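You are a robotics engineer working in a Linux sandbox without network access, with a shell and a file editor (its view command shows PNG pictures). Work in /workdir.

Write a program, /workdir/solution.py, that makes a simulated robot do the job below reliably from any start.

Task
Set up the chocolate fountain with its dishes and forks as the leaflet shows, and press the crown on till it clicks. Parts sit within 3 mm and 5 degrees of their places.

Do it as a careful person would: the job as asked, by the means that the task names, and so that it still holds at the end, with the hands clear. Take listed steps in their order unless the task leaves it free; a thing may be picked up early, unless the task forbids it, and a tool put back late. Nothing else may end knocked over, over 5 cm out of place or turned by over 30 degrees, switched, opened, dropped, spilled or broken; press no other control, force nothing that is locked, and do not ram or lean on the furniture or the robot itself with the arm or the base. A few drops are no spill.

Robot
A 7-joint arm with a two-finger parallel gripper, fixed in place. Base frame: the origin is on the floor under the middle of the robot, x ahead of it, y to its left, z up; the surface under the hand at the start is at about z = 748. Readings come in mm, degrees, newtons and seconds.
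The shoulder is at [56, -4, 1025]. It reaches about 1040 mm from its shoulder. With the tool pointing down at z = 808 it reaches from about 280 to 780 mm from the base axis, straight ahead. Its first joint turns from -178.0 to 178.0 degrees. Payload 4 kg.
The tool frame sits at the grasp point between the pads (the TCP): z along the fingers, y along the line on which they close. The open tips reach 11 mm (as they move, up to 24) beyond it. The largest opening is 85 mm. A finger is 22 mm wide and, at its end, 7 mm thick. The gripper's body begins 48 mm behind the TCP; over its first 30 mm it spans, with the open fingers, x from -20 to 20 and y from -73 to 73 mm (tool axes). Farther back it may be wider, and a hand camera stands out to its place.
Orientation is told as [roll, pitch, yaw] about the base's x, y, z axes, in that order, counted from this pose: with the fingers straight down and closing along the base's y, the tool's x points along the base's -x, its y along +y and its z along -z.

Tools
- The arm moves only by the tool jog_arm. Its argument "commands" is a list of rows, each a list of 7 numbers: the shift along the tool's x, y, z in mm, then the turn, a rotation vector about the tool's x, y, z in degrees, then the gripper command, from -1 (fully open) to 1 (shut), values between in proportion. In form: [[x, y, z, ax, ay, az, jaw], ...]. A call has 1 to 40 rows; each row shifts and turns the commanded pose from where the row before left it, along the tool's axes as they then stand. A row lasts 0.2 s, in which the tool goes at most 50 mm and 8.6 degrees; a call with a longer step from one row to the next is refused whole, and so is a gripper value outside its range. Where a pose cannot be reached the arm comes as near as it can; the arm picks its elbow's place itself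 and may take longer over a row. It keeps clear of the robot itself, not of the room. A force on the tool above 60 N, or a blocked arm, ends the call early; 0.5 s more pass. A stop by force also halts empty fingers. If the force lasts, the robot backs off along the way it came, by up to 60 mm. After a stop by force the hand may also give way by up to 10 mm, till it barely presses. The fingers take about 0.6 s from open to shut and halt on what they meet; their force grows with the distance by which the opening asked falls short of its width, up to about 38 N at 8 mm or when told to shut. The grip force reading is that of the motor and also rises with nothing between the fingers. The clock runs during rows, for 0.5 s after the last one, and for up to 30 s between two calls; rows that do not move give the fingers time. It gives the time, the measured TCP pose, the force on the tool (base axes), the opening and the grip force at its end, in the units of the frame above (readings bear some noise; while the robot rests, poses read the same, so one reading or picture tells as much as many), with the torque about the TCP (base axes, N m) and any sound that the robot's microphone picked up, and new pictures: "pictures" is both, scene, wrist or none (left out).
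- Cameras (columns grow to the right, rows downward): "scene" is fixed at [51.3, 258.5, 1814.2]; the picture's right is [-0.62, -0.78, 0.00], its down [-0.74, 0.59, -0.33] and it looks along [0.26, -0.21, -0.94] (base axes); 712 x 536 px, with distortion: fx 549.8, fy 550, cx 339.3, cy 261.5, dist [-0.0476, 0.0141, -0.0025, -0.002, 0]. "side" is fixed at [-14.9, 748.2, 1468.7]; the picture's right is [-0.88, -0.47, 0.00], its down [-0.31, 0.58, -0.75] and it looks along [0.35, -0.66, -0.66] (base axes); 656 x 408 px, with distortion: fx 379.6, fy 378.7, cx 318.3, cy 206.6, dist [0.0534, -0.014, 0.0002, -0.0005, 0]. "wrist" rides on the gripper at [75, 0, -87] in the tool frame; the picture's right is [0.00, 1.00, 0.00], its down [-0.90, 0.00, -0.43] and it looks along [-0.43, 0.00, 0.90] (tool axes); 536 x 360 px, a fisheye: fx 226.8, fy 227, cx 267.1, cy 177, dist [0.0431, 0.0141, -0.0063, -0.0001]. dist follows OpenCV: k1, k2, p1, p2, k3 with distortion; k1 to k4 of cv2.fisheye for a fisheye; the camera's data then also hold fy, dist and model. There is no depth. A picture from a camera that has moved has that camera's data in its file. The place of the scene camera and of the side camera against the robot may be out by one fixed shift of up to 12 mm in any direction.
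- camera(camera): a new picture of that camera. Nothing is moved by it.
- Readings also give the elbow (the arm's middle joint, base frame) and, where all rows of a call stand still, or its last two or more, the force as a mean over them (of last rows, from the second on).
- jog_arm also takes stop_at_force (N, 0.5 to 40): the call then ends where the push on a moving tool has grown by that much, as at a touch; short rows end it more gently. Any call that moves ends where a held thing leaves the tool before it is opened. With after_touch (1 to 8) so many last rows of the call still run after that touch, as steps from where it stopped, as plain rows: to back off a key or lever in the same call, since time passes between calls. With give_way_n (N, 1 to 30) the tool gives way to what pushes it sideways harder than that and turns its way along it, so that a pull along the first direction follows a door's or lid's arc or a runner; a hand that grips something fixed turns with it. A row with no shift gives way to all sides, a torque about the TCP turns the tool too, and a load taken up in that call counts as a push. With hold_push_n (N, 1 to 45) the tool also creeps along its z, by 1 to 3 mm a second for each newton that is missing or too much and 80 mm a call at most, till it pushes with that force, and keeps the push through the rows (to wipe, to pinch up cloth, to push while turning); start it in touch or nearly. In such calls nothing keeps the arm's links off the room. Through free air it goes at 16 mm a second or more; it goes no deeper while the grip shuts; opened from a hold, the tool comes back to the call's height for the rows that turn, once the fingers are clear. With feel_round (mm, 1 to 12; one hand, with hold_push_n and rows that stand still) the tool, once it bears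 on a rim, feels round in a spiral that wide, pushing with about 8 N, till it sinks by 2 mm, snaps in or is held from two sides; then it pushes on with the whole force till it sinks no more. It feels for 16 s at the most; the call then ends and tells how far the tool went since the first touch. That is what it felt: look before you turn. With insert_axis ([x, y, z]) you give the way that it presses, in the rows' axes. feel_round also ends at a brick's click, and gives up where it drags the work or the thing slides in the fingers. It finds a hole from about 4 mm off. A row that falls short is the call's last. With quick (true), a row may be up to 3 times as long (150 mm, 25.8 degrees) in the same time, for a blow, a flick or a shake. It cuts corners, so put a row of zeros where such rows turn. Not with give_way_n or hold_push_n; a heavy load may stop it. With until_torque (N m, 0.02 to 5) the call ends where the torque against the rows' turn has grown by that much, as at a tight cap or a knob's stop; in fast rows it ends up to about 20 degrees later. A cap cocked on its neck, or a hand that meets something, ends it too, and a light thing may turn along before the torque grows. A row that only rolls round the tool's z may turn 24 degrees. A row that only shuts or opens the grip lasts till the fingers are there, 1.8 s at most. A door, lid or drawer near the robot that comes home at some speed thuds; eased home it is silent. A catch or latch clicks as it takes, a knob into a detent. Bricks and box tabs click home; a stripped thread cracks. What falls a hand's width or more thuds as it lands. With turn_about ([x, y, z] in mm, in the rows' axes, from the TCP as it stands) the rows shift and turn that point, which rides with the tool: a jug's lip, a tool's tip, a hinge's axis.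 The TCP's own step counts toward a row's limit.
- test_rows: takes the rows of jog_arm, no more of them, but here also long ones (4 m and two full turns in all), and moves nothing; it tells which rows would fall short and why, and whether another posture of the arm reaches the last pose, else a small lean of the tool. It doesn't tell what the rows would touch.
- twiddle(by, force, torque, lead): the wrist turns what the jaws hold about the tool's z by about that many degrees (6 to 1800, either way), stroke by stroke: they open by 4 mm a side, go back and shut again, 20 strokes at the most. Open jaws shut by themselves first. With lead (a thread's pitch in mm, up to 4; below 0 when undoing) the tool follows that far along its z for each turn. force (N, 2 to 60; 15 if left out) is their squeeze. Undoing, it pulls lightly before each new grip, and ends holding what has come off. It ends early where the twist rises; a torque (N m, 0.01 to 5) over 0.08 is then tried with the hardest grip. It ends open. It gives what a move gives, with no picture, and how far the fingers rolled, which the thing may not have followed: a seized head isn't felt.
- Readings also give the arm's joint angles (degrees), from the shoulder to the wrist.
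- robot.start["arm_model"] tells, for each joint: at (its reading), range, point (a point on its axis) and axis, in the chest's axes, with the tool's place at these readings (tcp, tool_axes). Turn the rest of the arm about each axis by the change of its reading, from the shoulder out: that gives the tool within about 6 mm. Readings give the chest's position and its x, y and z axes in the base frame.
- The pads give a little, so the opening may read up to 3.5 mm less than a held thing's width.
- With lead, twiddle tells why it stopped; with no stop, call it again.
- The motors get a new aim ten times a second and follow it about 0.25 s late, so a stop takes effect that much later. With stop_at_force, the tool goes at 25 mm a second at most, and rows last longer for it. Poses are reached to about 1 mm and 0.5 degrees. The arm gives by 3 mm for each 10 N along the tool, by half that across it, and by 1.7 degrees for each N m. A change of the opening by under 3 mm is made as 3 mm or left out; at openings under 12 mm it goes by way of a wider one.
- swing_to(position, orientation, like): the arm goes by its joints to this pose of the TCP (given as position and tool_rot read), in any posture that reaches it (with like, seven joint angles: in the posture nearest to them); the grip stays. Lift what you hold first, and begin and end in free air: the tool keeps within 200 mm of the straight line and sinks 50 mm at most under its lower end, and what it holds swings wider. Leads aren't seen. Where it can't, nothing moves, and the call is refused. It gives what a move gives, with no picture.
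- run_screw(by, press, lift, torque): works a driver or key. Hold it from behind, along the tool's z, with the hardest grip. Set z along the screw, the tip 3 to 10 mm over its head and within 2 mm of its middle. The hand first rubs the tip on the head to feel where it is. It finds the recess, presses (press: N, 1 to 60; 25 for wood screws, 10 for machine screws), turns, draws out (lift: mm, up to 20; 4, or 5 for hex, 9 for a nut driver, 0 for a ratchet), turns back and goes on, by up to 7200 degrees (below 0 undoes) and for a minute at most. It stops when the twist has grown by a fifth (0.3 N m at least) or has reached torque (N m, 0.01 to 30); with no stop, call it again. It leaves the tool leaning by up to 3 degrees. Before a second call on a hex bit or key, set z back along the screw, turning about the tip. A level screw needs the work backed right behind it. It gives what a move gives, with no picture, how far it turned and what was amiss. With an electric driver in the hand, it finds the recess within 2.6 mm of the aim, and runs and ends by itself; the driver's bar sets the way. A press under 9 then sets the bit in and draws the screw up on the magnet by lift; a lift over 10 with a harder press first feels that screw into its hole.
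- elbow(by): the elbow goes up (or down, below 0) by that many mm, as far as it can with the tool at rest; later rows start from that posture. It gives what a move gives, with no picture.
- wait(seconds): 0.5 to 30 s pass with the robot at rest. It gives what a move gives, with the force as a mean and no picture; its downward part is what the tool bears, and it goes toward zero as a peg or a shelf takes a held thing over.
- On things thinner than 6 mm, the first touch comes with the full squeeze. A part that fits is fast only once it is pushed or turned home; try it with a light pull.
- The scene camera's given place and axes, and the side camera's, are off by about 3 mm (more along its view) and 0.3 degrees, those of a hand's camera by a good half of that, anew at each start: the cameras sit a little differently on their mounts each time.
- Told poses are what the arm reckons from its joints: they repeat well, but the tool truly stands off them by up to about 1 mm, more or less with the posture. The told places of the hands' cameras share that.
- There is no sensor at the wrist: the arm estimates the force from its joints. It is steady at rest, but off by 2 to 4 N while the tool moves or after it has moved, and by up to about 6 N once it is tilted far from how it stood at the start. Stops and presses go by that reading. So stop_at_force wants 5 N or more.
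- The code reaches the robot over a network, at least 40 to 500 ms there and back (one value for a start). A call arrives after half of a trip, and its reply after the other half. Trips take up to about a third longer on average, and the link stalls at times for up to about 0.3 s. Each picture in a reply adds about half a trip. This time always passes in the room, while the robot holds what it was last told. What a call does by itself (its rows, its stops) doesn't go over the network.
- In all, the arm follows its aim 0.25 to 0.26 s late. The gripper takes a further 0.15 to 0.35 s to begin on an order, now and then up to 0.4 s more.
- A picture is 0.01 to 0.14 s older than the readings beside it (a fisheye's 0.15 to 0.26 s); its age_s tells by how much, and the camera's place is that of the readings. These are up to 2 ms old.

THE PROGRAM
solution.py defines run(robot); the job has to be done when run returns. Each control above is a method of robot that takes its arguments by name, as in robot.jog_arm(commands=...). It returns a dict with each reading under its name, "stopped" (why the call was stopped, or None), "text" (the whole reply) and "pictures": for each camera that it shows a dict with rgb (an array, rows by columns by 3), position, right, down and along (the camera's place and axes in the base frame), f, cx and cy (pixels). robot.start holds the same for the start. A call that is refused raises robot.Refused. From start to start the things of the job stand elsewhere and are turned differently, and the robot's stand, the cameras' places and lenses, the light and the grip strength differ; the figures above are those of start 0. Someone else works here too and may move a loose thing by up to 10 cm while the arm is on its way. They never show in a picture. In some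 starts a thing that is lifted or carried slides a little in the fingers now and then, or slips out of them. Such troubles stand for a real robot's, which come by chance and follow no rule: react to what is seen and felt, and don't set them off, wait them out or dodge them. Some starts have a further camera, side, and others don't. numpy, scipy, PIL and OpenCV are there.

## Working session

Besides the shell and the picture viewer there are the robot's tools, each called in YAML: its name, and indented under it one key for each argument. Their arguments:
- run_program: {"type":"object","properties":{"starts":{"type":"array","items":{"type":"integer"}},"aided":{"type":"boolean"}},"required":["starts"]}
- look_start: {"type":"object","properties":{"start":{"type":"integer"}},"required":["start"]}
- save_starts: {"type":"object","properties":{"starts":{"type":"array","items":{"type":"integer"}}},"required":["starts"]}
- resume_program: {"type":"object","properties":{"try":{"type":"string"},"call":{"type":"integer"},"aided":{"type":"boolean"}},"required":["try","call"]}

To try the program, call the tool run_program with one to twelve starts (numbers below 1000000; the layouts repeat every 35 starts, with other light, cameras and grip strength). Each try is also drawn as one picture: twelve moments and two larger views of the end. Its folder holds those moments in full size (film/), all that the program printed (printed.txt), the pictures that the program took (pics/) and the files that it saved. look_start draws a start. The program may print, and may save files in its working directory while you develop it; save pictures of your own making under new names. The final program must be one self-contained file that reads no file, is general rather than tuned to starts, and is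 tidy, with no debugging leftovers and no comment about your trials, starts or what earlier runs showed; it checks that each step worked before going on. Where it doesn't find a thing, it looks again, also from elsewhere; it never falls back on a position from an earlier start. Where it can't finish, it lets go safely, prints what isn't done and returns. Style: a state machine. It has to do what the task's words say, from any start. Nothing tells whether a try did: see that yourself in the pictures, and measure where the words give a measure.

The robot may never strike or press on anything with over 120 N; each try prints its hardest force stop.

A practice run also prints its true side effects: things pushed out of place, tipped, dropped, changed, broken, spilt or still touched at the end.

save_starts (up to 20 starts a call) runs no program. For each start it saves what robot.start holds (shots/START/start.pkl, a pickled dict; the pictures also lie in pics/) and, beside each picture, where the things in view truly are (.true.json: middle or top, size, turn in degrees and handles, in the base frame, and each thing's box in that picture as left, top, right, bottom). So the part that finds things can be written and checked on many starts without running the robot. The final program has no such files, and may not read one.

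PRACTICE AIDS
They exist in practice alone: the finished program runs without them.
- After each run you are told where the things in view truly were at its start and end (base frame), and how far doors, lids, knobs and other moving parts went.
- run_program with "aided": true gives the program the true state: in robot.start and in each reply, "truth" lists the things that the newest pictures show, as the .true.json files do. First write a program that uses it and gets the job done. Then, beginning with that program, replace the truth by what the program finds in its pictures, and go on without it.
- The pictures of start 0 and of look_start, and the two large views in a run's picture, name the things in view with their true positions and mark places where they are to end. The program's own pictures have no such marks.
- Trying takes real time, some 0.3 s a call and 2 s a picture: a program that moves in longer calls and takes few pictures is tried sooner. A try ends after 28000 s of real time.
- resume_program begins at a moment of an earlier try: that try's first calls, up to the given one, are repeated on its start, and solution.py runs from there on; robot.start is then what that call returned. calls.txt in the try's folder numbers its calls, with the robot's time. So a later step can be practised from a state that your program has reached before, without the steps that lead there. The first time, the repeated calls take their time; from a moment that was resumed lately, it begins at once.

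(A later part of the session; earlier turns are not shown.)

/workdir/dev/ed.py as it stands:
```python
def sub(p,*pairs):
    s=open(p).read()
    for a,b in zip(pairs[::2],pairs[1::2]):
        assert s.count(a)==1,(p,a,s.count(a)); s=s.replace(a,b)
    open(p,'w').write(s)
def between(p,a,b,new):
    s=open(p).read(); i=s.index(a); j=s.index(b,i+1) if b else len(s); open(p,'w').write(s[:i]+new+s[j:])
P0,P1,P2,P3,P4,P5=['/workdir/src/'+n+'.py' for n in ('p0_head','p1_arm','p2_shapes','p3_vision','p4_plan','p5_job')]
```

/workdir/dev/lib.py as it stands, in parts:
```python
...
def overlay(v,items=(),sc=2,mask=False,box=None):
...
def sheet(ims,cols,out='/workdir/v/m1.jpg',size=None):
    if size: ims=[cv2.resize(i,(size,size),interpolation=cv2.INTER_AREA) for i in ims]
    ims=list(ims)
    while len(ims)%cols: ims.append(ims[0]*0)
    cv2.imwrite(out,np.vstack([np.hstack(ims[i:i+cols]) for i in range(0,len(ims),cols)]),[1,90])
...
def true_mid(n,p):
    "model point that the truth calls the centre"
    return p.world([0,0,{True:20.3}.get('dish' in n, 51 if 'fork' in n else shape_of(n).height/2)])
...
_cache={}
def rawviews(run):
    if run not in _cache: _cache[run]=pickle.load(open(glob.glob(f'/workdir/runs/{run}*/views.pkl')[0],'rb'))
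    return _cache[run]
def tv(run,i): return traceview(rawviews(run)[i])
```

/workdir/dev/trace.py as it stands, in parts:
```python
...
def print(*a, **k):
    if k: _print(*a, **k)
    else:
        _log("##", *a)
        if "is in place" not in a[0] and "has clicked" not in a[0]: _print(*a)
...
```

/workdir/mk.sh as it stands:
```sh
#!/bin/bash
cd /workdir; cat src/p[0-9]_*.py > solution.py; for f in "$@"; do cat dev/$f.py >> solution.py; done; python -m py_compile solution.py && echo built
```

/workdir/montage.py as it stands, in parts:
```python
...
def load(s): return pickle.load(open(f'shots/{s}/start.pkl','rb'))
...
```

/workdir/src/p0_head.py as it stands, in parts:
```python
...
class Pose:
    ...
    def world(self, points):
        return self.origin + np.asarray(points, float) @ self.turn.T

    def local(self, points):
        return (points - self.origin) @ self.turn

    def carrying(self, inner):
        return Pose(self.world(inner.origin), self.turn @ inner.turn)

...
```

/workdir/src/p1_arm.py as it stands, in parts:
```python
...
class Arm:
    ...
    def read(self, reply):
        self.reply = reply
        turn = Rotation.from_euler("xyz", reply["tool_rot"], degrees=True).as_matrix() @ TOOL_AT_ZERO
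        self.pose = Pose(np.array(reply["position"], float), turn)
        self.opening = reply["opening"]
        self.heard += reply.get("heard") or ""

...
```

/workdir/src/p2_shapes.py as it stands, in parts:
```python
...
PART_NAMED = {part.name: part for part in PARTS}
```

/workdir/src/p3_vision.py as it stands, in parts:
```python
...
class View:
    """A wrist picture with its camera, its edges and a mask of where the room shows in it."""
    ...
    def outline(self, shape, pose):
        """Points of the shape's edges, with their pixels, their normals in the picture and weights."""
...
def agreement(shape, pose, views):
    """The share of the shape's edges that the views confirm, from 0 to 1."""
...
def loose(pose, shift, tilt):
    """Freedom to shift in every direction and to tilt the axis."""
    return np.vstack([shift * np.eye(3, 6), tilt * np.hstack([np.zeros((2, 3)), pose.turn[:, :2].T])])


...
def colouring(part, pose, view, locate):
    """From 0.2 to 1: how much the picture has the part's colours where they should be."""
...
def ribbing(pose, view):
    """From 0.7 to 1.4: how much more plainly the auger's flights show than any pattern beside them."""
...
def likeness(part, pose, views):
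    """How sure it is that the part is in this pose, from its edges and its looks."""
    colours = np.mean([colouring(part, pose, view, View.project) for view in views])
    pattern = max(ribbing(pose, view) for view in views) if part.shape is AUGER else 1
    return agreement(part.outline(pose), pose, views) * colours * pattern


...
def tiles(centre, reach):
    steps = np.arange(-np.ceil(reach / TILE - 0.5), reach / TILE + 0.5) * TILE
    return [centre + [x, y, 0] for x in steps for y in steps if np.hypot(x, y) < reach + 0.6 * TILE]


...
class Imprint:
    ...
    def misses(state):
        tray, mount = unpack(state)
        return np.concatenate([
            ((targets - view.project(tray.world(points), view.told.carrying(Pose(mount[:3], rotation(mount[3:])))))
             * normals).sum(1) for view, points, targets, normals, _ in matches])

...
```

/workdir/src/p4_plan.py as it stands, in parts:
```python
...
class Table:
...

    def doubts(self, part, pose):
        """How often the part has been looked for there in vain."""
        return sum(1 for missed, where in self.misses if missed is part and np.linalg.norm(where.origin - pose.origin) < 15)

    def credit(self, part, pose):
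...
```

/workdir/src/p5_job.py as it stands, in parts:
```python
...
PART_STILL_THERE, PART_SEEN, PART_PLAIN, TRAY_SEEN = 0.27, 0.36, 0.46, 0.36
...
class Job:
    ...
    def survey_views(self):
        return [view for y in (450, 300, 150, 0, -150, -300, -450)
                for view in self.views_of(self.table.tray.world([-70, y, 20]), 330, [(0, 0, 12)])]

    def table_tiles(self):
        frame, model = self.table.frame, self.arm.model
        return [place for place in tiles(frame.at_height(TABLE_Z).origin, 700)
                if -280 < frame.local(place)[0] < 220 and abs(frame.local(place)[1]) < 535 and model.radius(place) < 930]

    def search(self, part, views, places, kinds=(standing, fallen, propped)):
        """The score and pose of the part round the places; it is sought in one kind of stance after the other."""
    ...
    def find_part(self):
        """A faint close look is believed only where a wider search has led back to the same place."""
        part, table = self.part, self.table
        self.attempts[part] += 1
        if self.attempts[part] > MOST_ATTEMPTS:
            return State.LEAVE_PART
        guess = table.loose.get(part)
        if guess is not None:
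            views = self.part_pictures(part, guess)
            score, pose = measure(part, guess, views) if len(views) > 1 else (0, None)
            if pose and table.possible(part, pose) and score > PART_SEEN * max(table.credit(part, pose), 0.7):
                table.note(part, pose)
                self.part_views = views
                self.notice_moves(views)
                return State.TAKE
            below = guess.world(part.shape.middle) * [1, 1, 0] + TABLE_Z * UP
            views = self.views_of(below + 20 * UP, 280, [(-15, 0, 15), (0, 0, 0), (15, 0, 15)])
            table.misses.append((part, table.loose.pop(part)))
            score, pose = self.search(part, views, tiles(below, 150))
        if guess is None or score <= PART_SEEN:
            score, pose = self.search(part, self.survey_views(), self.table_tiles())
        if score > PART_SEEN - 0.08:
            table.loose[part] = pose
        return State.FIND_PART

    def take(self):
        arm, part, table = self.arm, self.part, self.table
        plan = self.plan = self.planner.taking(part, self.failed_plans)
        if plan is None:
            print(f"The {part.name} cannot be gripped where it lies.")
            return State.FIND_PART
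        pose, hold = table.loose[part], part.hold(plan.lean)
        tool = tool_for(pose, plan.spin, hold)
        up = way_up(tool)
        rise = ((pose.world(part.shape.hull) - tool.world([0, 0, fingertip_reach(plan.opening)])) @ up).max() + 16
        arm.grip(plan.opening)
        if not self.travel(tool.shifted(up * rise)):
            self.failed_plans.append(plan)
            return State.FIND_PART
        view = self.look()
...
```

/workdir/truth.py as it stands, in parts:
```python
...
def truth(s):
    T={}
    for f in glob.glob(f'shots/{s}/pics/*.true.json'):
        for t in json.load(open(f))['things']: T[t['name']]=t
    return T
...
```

```bash
cd /workdir && sleep 20; cat > /tmp/b.py <<'E'
import pickle,numpy as np
np.set_printoptions(precision=2,suppress=True,linewidth=170)
D=pickle.load(open('/tmp/aug1.pkl','rb'))+pickle.load(open('/tmp/aug2.pkl','rb')); print(len(D))
F=dict(mx=lambda r:max(r['rib']),mean=lambda r:np.mean(r['rib']),med=lambda r:np.median(r['rib']),wl=lambda r:np.average(r['rib'],weights=np.array(r['ln'])+1e-6),wl2=lambda r:np.average(r['rib'],weights=np.array(r['ln'])**2+1e-6))
for n,f in F.items():
    M=[]
    for run,rows in D:
        sc=lambda r:r['ag']*r['col']*f(r)*r['ok']*min(r['shown']/.7,1)
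        t=max([sc(r) for r in rows if r['err']<10 and r['k']<8]+[0]); fl=max([sc(r) for r in rows if r['err']>25]+[0]); M.append((t,fl))
    M=np.array(M); i=np.argsort(M[:,0]-M[:,1])[:6]
    print(n,'true',np.percentile(M[:,0],[0,5,10,50]),'false',np.percentile(M[:,1],[50,90,95,100]),[(D[j][0][2:].replace('start',''),M[j].round(2).tolist()) for j in i])
print('rank of true',[min([r['k'] for r in rows if r['err']<10]+[99]) for run,rows in D])
E
python /tmp/b.py
```

```text
62
mx true [0.47 0.49 0.53 0.63] false [0.36 0.45 0.47 0.51] [('4_1030', [0.47, 0.49]), ('2_1015', [0.57, 0.51]), ('4_1032', [0.57, 0.46]), ('9_129', [0.57, 0.46]), ('1_1010', [0.53, 0.41]), ('4_1024', [0.49, 0.37])]
mean true [0.39 0.45 0.5  0.59] false [0.3  0.34 0.35 0.38] [('0_228', [0.39, 0.28]), ('4_1030', [0.45, 0.34]), ('2_1020', [0.46, 0.34]), ('9_158', [0.44, 0.3]), ('8_169', [0.41, 0.25]), ('4_1024', [0.49, 0.31])]
med true [0.33 0.47 0.51 0.61] false [0.32 0.35 0.36 0.43] [('0_228', [0.33, 0.3]), ('4_1023', [0.48, 0.37]), ('4_1030', [0.47, 0.36]), ('4_1024', [0.49, 0.33]), ('9_158', [0.47, 0.3]), ('8_169', [0.43, 0.26])]
wl true [0.4  0.45 0.48 0.59] false [0.3  0.33 0.34 0.43] [('2_1020', [0.45, 0.34]), ('0_228', [0.4, 0.28]), ('4_1030', [0.45, 0.32]), ('9_158', [0.44, 0.3]), ('8_169', [0.4, 0.25]), ('4_1024', [0.49, 0.31])]
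wl2 true [0.39 0.44 0.46 0.59] false [0.3  0.33 0.34 0.44] [('2_1020', [0.43, 0.34]), ('0_228', [0.4, 0.28]), ('4_1030', [0.45, 0.33]), ('8_169', [0.39, 0.25]), ('9_158', [0.44, 0.3]), ('8_68', [0.44, 0.27])]
rank of true [0, 0, 0, 0, 0, 0, 0, 0, 1, 0, 0, 0, 0, 0, 0, 0, 0, 0, 0, 0, 0, 0, 0, 1, 0, 0, 0, 0, 0, 0, 0, 0, 0, 0, 0, 0, 0, 0, 1, 0, 0, 0, 0, 0, 0, 0, 0, 0, 0, 0, 0, 0, 0, 0, 0, 0, 0, 0, 0, 0, 0, 0]
```

```bash
cd /workdir && cat > /tmp/c.py <<'E'
exec(open('dev/lib.py').read())
import re
part=PART_NAMED['auger']; R={'FIND_PART':[],'CHECK':[]}
for d in sorted(glob.glob('runs/01[89]*')+glob.glob('runs/02[0124]*')):
    run=os.path.basename(d)
    if not os.path.exists(d+'/trace.txt'): continue
    vs=[]
    for line in open(d+'/trace.txt'):
        m=re.match(r'  view (\d+)',line)
        if m: vs.append(int(m[1]))
        elif re.match(r'[A-Z_]+ ',line):
            w=line.split()
            if w[1]=='auger' and ((w[0]=='FIND_PART' and w[3]=='TAKE') or (w[0]=='CHECK' and w[3]=='NEXT_PART')):
                views=[tv(run,i) for i in vs[:2]]; nxt=tv(run,vs[-1]+1)
                pose=nxt.loose[part] if w[0]=='FIND_PART' else nxt.tray.carrying(nxt.placed[part])
                t=views[0].truth.get('spiral auger') or views[1].truth.get('spiral auger')
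                err=np.linalg.norm(true_mid('auger',pose)-t['centre']) if t else 999
                base=agreement(part.outline(pose),pose,views)*np.mean([colouring(part,pose,v,View.project) for v in views]); rib=[ribbing(pose,v) for v in views]
                R[w[0]].append((base*max(rib),base*np.mean(rib),err,pose.tilt,run))
            vs=[]
    _cache.clear()
for k,L in R.items():
    print(k,len(L))
    for r in sorted(L,key=lambda r:r[1])[:14]: print('  ',np.round(r[:4],2),r[4])
E
python /tmp/c.py
```

```text
FIND_PART 78
   [  0.39   0.3  220.44  90.83] 024_start1030
   [  0.39   0.3  217.76  89.08] 024_start1030
   [  0.41   0.31 220.52  90.18] 024_start1030
   [  0.4    0.32 220.94  91.48] 024_start1030
   [  0.41   0.34 219.9   90.26] 024_start1030
   [  0.42   0.35 221.31  91.42] 024_start1030
   [0.42 0.4  1.56 0.  ] 019_start176
   [0.68 0.51 1.06 0.  ] 020_start228
   [ 0.56  0.53  2.66 80.17] 024_start1029
   [0.54 0.54 1.23 0.  ] 021_start1004
   [0.54 0.54 0.89 0.  ] 021_start1003
   [ 0.6   0.55  3.36 79.91] 024_start1029
   [ 0.61  0.56  3.41 79.57] 024_start1029
   [0.57 0.57 1.3  0.  ] 020_start231
CHECK 58
   [0.36 0.35 1.05 0.  ] 020_start68
   [0.37 0.37 1.45 0.  ] 018_start68
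   [0.39 0.37 0.77 0.  ] 024_start1023
   [0.45 0.42 1.54 0.  ] 021_start1004
   [0.47 0.42 0.67 0.  ] 021_start1005
   [0.46 0.42 0.78 0.  ] 019_start158
   [0.45 0.43 0.21 0.  ] 020_start228
   [0.51 0.44 0.94 0.  ] 024_start1024
   [0.49 0.44 1.06 0.  ] 021_start1000
   [0.48 0.45 0.68 0.  ] 022_start1021
   [0.49 0.45 1.33 0.  ] 022_start1016
   [0.48 0.45 0.51 0.  ] 018_start169
   [0.47 0.46 0.89 0.  ] 018_start165
   [0.55 0.47 0.25 0.  ] 018_start172
```

```bash
cd /workdir && mkdir -p bak/024 && cp src/* bak/024/ && python - <<'E'
exec(open('dev/ed.py').read())
sub(P3,"pattern = max(ribbing(pose, view) for view in views) if","pattern = np.mean([ribbing(pose, view) for view in views]) if")
sub(P5,"""        guess = table.loose.get(part)
        if guess is not None:
            views = self.part_pictures""","""        guess, found = table.loose.get(part), (0, None)
        if guess is not None:
            views = self.part_pictures""",
"""            score, pose = self.search(part, views, tiles(below, 150))
        if guess is None or score <= PART_SEEN:
            score, pose = self.search(part, self.survey_views(), self.table_tiles())
        if score > PART_SEEN - 0.08:
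            table.loose[part] = pose
""","""            found = self.search(part, views, tiles(below, 150))
        if found[0] <= (PART_SEEN if table.doubts(part) < 2 else PART_PLAIN):
            found = max(found, self.search(part, self.survey_views(), self.table_tiles()), key=lambda result: result[0])
        if found[0] > PART_SEEN - 0.08:
            table.loose[part] = found[1]
""",
"""            print(f"The {part.name} cannot be gripped where it lies.")
""","""            print(f"The {part.name} cannot be gripped where it lies.")
            table.misses.append((part, table.loose[part]))
""")
sub(P4,'''    def doubts(self, part, pose):
        """How often the part has been looked for there in vain."""
        return sum(1 for missed, where in self.misses if missed is part and np.linalg.norm(where.origin - pose.origin) < 15)
''','''    def doubts(self, part, pose=None):
        """How often the part has been sought in vain, in that pose or anywhere."""
        return sum(missed is part and (pose is None or np.linalg.norm(where.origin - pose.origin) < 15)
                   for missed, where in self.misses)
''')
E
for r in 1025 1029 1024; do echo == $r; grep -n "^##\|DROP\|drop" runs/024_start$r/trace.txt | head -20; done; cat dev/drop.py; cat dev/lying.py
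```

```text
== 1025
1:## armed {'tower': 0.54, 'large tier': 0.51, 'green fork': 0.14}
106:## DROP tower [  51.8 -153.9  207. ] tilt 0.0
109:## The tower has left the fingers.
127:## The tower cannot be gripped where it lies.
134:## The tower cannot be gripped where it lies.
141:## The tower cannot be gripped where it lies.
148:## The tower cannot be gripped where it lies.
155:## The tower cannot be gripped where it lies.
162:## The tower cannot be gripped where it lies.
309:## DROP green fork [ -33.9 -266.4  141.1] tilt 0.1
312:## The green fork has left the fingers.
455:## Not done: the tower is not in place; the large tier is not in place; the middle tier is not in place; the small tier is not in place; the crown is not in place; the crown has not clicked.
== 1029
1:## armed {'auger': 0.62, 'middle tier': 0.11, 'strawberry dish': 0.39}
79:## DROP auger [  46.4 -156.   177.3] tilt 0.3
82:## The auger has left the fingers.
98:## The auger cannot be gripped where it lies.
105:## The auger cannot be gripped where it lies.
113:## The auger cannot be gripped where it lies.
120:## The auger cannot be gripped where it lies.
127:## The auger cannot be gripped where it lies.
134:## The auger cannot be gripped where it lies.
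237:## DROP strawberry dish [-100.4 -221.4  116.7] tilt 0.1
240:## The strawberry dish has left the fingers.
412:## Not done: the auger is not in place; the tower is not in place; the large tier is not in place; the middle tier is not in place; the small tier is not in place; the crown is not in place; the crown has not clicked.
== 1024
1:## armed {'basin': 0.47, 'small tier': 0.28, 'banana dish': 0.46}
50:## DROP basin [ 49.5 221.8 102.8] tilt 0.3
52:## The basin has left the fingers.
237:## DROP small tier [ 46.5 197.  159.7] tilt 0.0
240:## The small tier has left the fingers.
392:## DROP banana dish [ -90.4 -277.7   87.5] tilt 0.1
394:## The banana dish has left the fingers.
631:## Not done: the small tier is not in place; the crown is not in place; the crown has not clicked.

# ---- development: lets parts fall on purpose, to practise the recovery
_armed = {}
_init3 = Job.__init__
def _init4(self, robot):
    _init3(self, robot)
    rng = np.random.default_rng(int(robot.start["pictures"]["wrist"]["rgb"].sum()) % 100000)
    for group in _GROUPS:
        _armed[PARTS[rng.choice(group)]] = rng.uniform(0.1, 0.65)
    _log("## armed", {p.name: round(float(f), 2) for p, f in _armed.items()})
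Job.__init__ = _init4
_GROUPS = [[0, 1, 2], [3, 4, 5], [6, 7, 8, 9, 10, 11]]
_follow0 = Arm.follow
def _follow1(self, poses, *a, **o):
    job = _J[0]
    if job.hold is not None and job.part in _armed and len(poses) > 3:
        n = int(_armed.pop(job.part) * len(poses))
        if n: _follow0(self, poses[:n], *a, **o)
        _print("DROP", job.part.name, _fmt(self.pose.carrying(job.hold))); _log("## DROP", job.part.name, _fmt(self.pose.carrying(job.hold)))
        self.grip(job.part.grip_width + 14); self.stay(4); self.grip(0); self.stay(4)
        return False
    return _follow0(self, poses, *a, **o)
Arm.follow = _follow1
exec(open('dev/lib.py').read())
run,name,tilt,count=sys.argv[1],sys.argv[2],float(sys.argv[3]),int(sys.argv[4])
V=rawviews(run); st=int(run.split('start')[1]); model=Kinematics(pickle.load(open(f'shots/{st%35}/start.pkl','rb')))
part=PART_NAMED[name]; first=[v for v in V if v['loose'] and v['part']][0]; v=[v for v in V if v['part']==name and v['hold']][-1]
T=Table(); T.frame=T.tray=Pose(*v['tray']); T.placed={PART_NAMED[k]:Pose(*p) for k,p in v['placed'].items()}
for k,p in first['loose'].items(): T.note(PART_NAMED[k],Pose(*p))
T.loose={}
for k,p in v['loose'].items(): T.note(PART_NAMED[k],Pose(*p))
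P=Planner(model,T); rng=np.random.default_rng(1); out=[]
while len(out)<count:
    xy=[rng.uniform(-200,130),rng.uniform(-420,300),0]; c=T.frame.world(xy)
    pose=part.shape.resting(c,TABLE_Z+(16 if T.over_tray(c) else 12),tilt,rng.uniform(0,360))
    if T.clearance(pose.world(part.shape.hull),part)<3: continue
    T.loose[part]=pose; s=''; t0=time.time()
    for step in range(4):
        plan=P.taking(part,[])
        if plan is None: s+=' NONE'; break
        s+=f' {plan.lean}'+('' if plan.rest is None else f'>t{plan.rest.tilt:.0f}')
        if plan.rest is None: break
        T.loose[part]=plan.rest
    out.append(f'({xy[0]:.0f},{xy[1]:.0f}){s} {time.time()-t0:.0f}s')
print(name,tilt,' | '.join(out))
```

```bash
cd /workdir && cat > /tmp/d.py <<'E'
exec(open('dev/lib.py').read())
ims=[]
for run,name in (('024_start1025','tower'),('024_start1029','auger'),('024_start1024','small tier')):
    V=rawviews(run); idx=[i for i,v in enumerate(V) if v['part']==name]
    part=PART_NAMED[name]
    for i in (idx[-2],idx[-1]) if name!='small tier' else (idx[3],idx[6]):
        v=tv(run,i); p=v.loose.get(part); print(run,i,p and (v.tray.local(p.world(part.shape.middle)),p.tilt,v.tray.turn.T@p.axis),[ (t['centre'],t['tilt']) for n,t in v.truth.items() if all(w in n for w in name.split())])
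        ims.append(overlay(v,[(part.outline(p),p)] if p else [],sc=1.4))
sheet(ims,2)
E
python /tmp/d.py
```

```text
024_start1025 46 (array([ 67.61, -94.32,  33.89]), np.float64(94.00263442375282), array([ 0.25,  0.96, -0.07])) [([478.0, 470.0, 780.0], 95)]
024_start1025 47 (array([ 67.61, -94.32,  33.89]), np.float64(94.00263442375282), array([ 0.25,  0.96, -0.07])) [([478.0, 470.0, 780.0], 95)]
024_start1029 38 (array([ 106.64, -118.97,   24.68]), np.float64(79.90618263177907), array([0.76, 0.63, 0.18])) [([558.0, 445.0, 769.0], 80)]
024_start1029 39 (array([ 106.64, -118.97,   24.68]), np.float64(79.90618263177907), array([0.76, 0.63, 0.18])) [([558.0, 445.0, 769.0], 80)]
024_start1024 63 (array([ 46.73, 196.81,  26.43]), np.float64(0.0), array([0., 0., 1.])) [([223.0, 555.0, 773.0], 0)]
024_start1024 66 (array([ 46.39, 197.05, 172.51]), np.float64(1.4787793334710982e-06), array([-0.,  0.,  1.])) [([286.0, 570.0, 780.0], 107)]
```

View /workdir/v/m1.jpg

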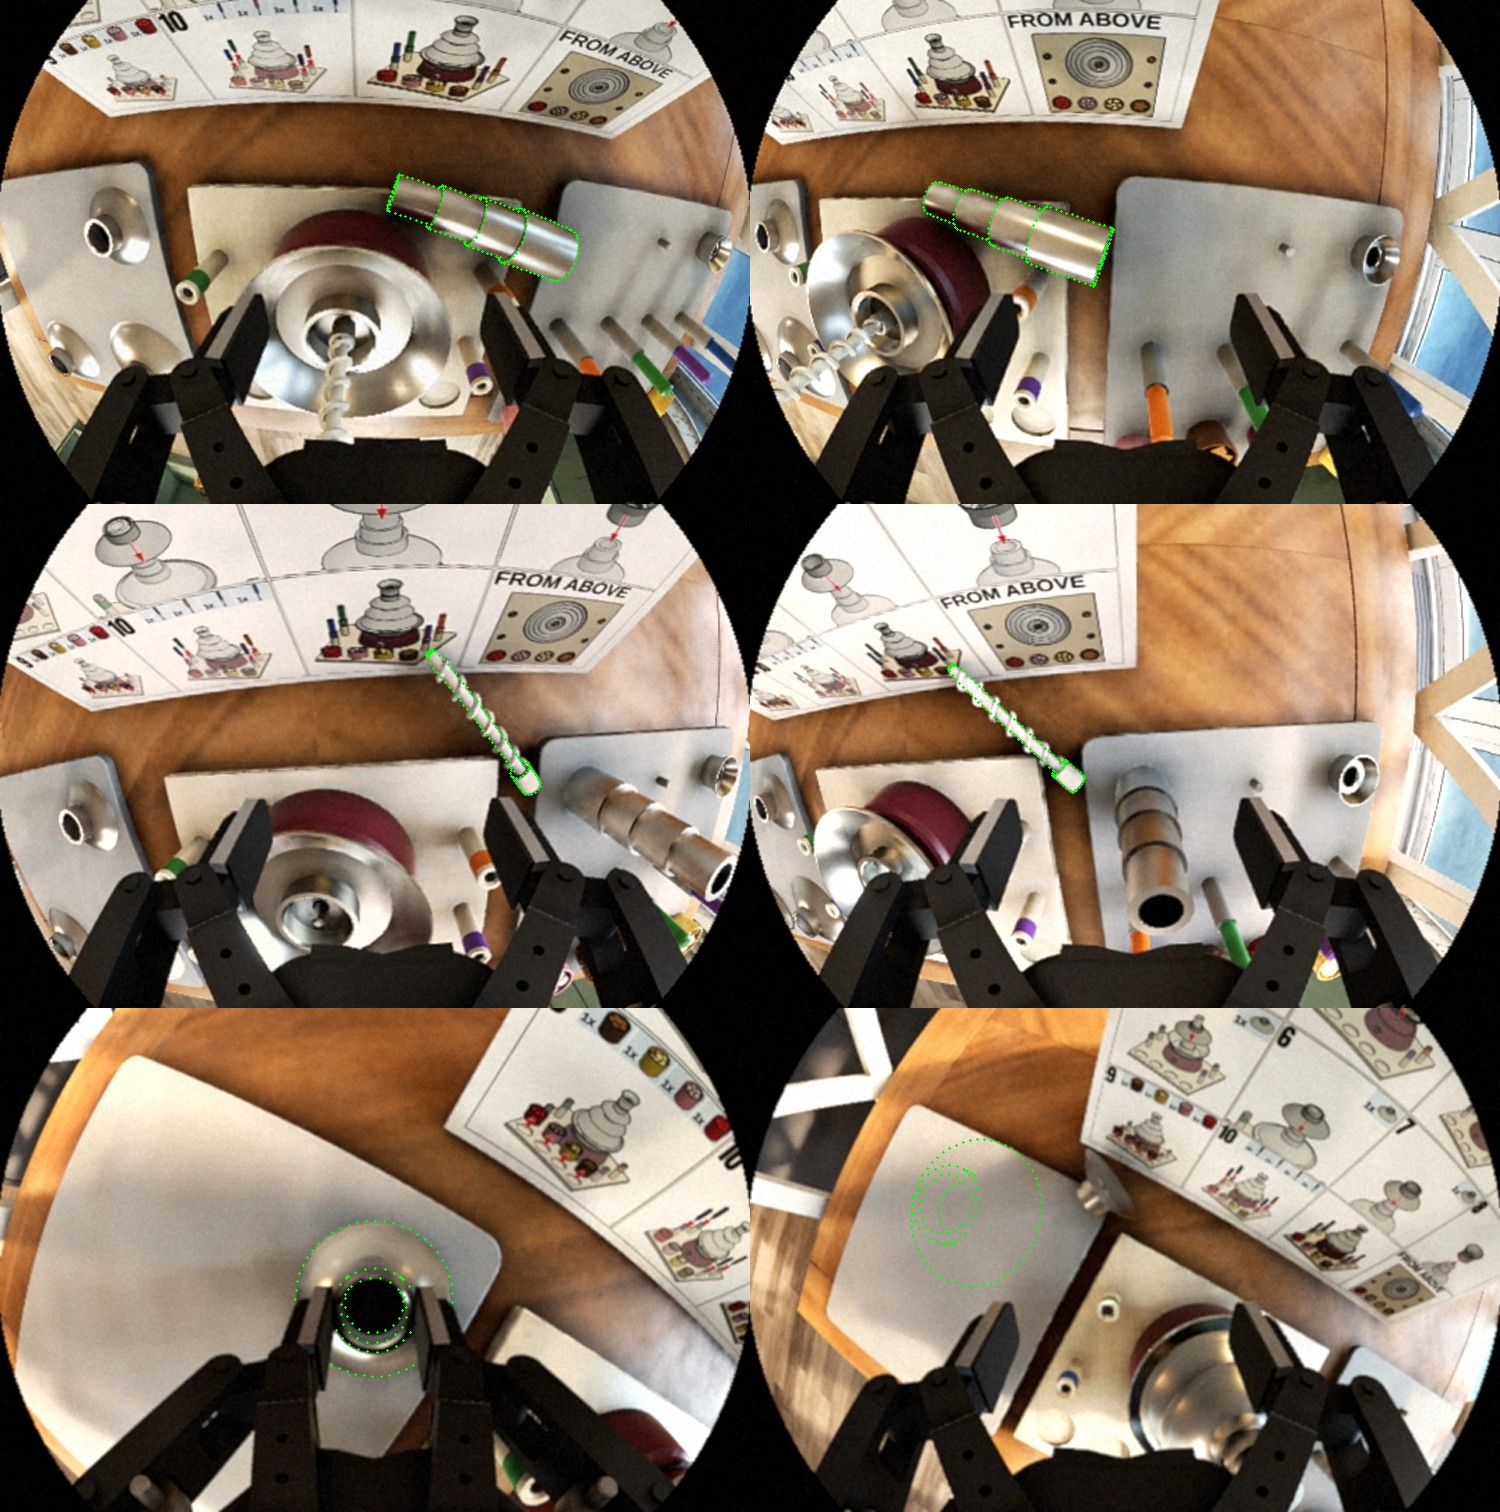

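```bash
cd /workdir && ./mk.sh trace && tail -5 solution.py && cat dev/sum.py
```

```text
built
        if "is in place" not in a[0] and "has clicked" not in a[0]: _print(*a)
_run = run
def run(robot):
    try: _run(robot)
    finally: _pickle.dump(_views, open("views.pkl", "wb"))
import sys,re,glob
for d in sys.argv[1:]:
    print('==',d); L=open(d+'/trace.txt').read().split('\n'); buf=[]; view=''
    normal={('FIND_TRAY','SURVEY'),('SURVEY','NEXT_PART'),('NEXT_PART','FIND_PART'),('FIND_PART','TAKE'),('TAKE','CARRY'),('CARRY','INSERT'),('INSERT','CHECK'),('CHECK','NEXT_PART'),('NEXT_PART','PRESS_CROWN'),('PRESS_CROWN','NEXT_PART'),('NEXT_PART','FINAL_CHECK'),('FINAL_CHECK','FINISH'),('FINISH','DONE')}
    for l in L:
        m=re.match(r'([A-Z_]+) (.*) -> ([A-Z_]+) ',l)
        if l.startswith('  view'): view=l.split()[1]; continue
        if not m: buf.append((view,l)); continue
        odd=[]
        for v,b in buf:
            s=re.match(r'  (measure|held|search [a-z ]+|seated [a-z ]+|tray \w+) (0\.\d+)',b)
            e=re.search(r'ERR \[(.*?)\]',b); e=[float(x) for x in e[1].split()] if e else [0,0,0]
            sw=re.search(r'change \[(.*?)\] swing ([\d.]+)',b)
            if m[1] in ('CHECK','FINAL_CHECK') and b.startswith('  measure'): continue
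            if s and (float(s[2])<(0.45 if 'held' in b else 0.36 if 'se' in b[:4] else 0.42) or (max(map(abs,e[:2]))>2.2 or abs(e[2])>2.8) and 'search' not in b or max(map(abs,e))>5): odd.append((v,b))
            elif sw and (float(sw[2])>3 or max(abs(float(x)) for x in sw[1].split())>2.5): odd.append((v,b))
            elif 'SHORT' in b and m[1]!='PRESS_CROWN' or 'swing' in b and 'False' in b or ('##' in b and 'in place' not in b and 'has clicked' not in b and 'set up' not in b): odd.append((v,b))
            elif 'heard' in b and 'hold_push' not in b or 'array' in b or ('jog' in b and ' {} ' in b): odd.append((v,b))
        n=sum('TOUCH' in b or 'stopped' in b for _,b in buf)
        if m[1]=='INSERT' and n!=1: odd.append(('',f'  touches {n}'))
        if m[1]=='TAKE' and n: odd+= [(v,b) for v,b in buf if 'stopped' in b]
        if odd or (m[1],m[3]) not in normal:
            for v,b in odd: print(f' v{v}',re.sub(r"\{'stop_at_force': (\d+)\}",r'sf\1',b).strip()[:170])
            print(l[:90])
        buf=[]
```

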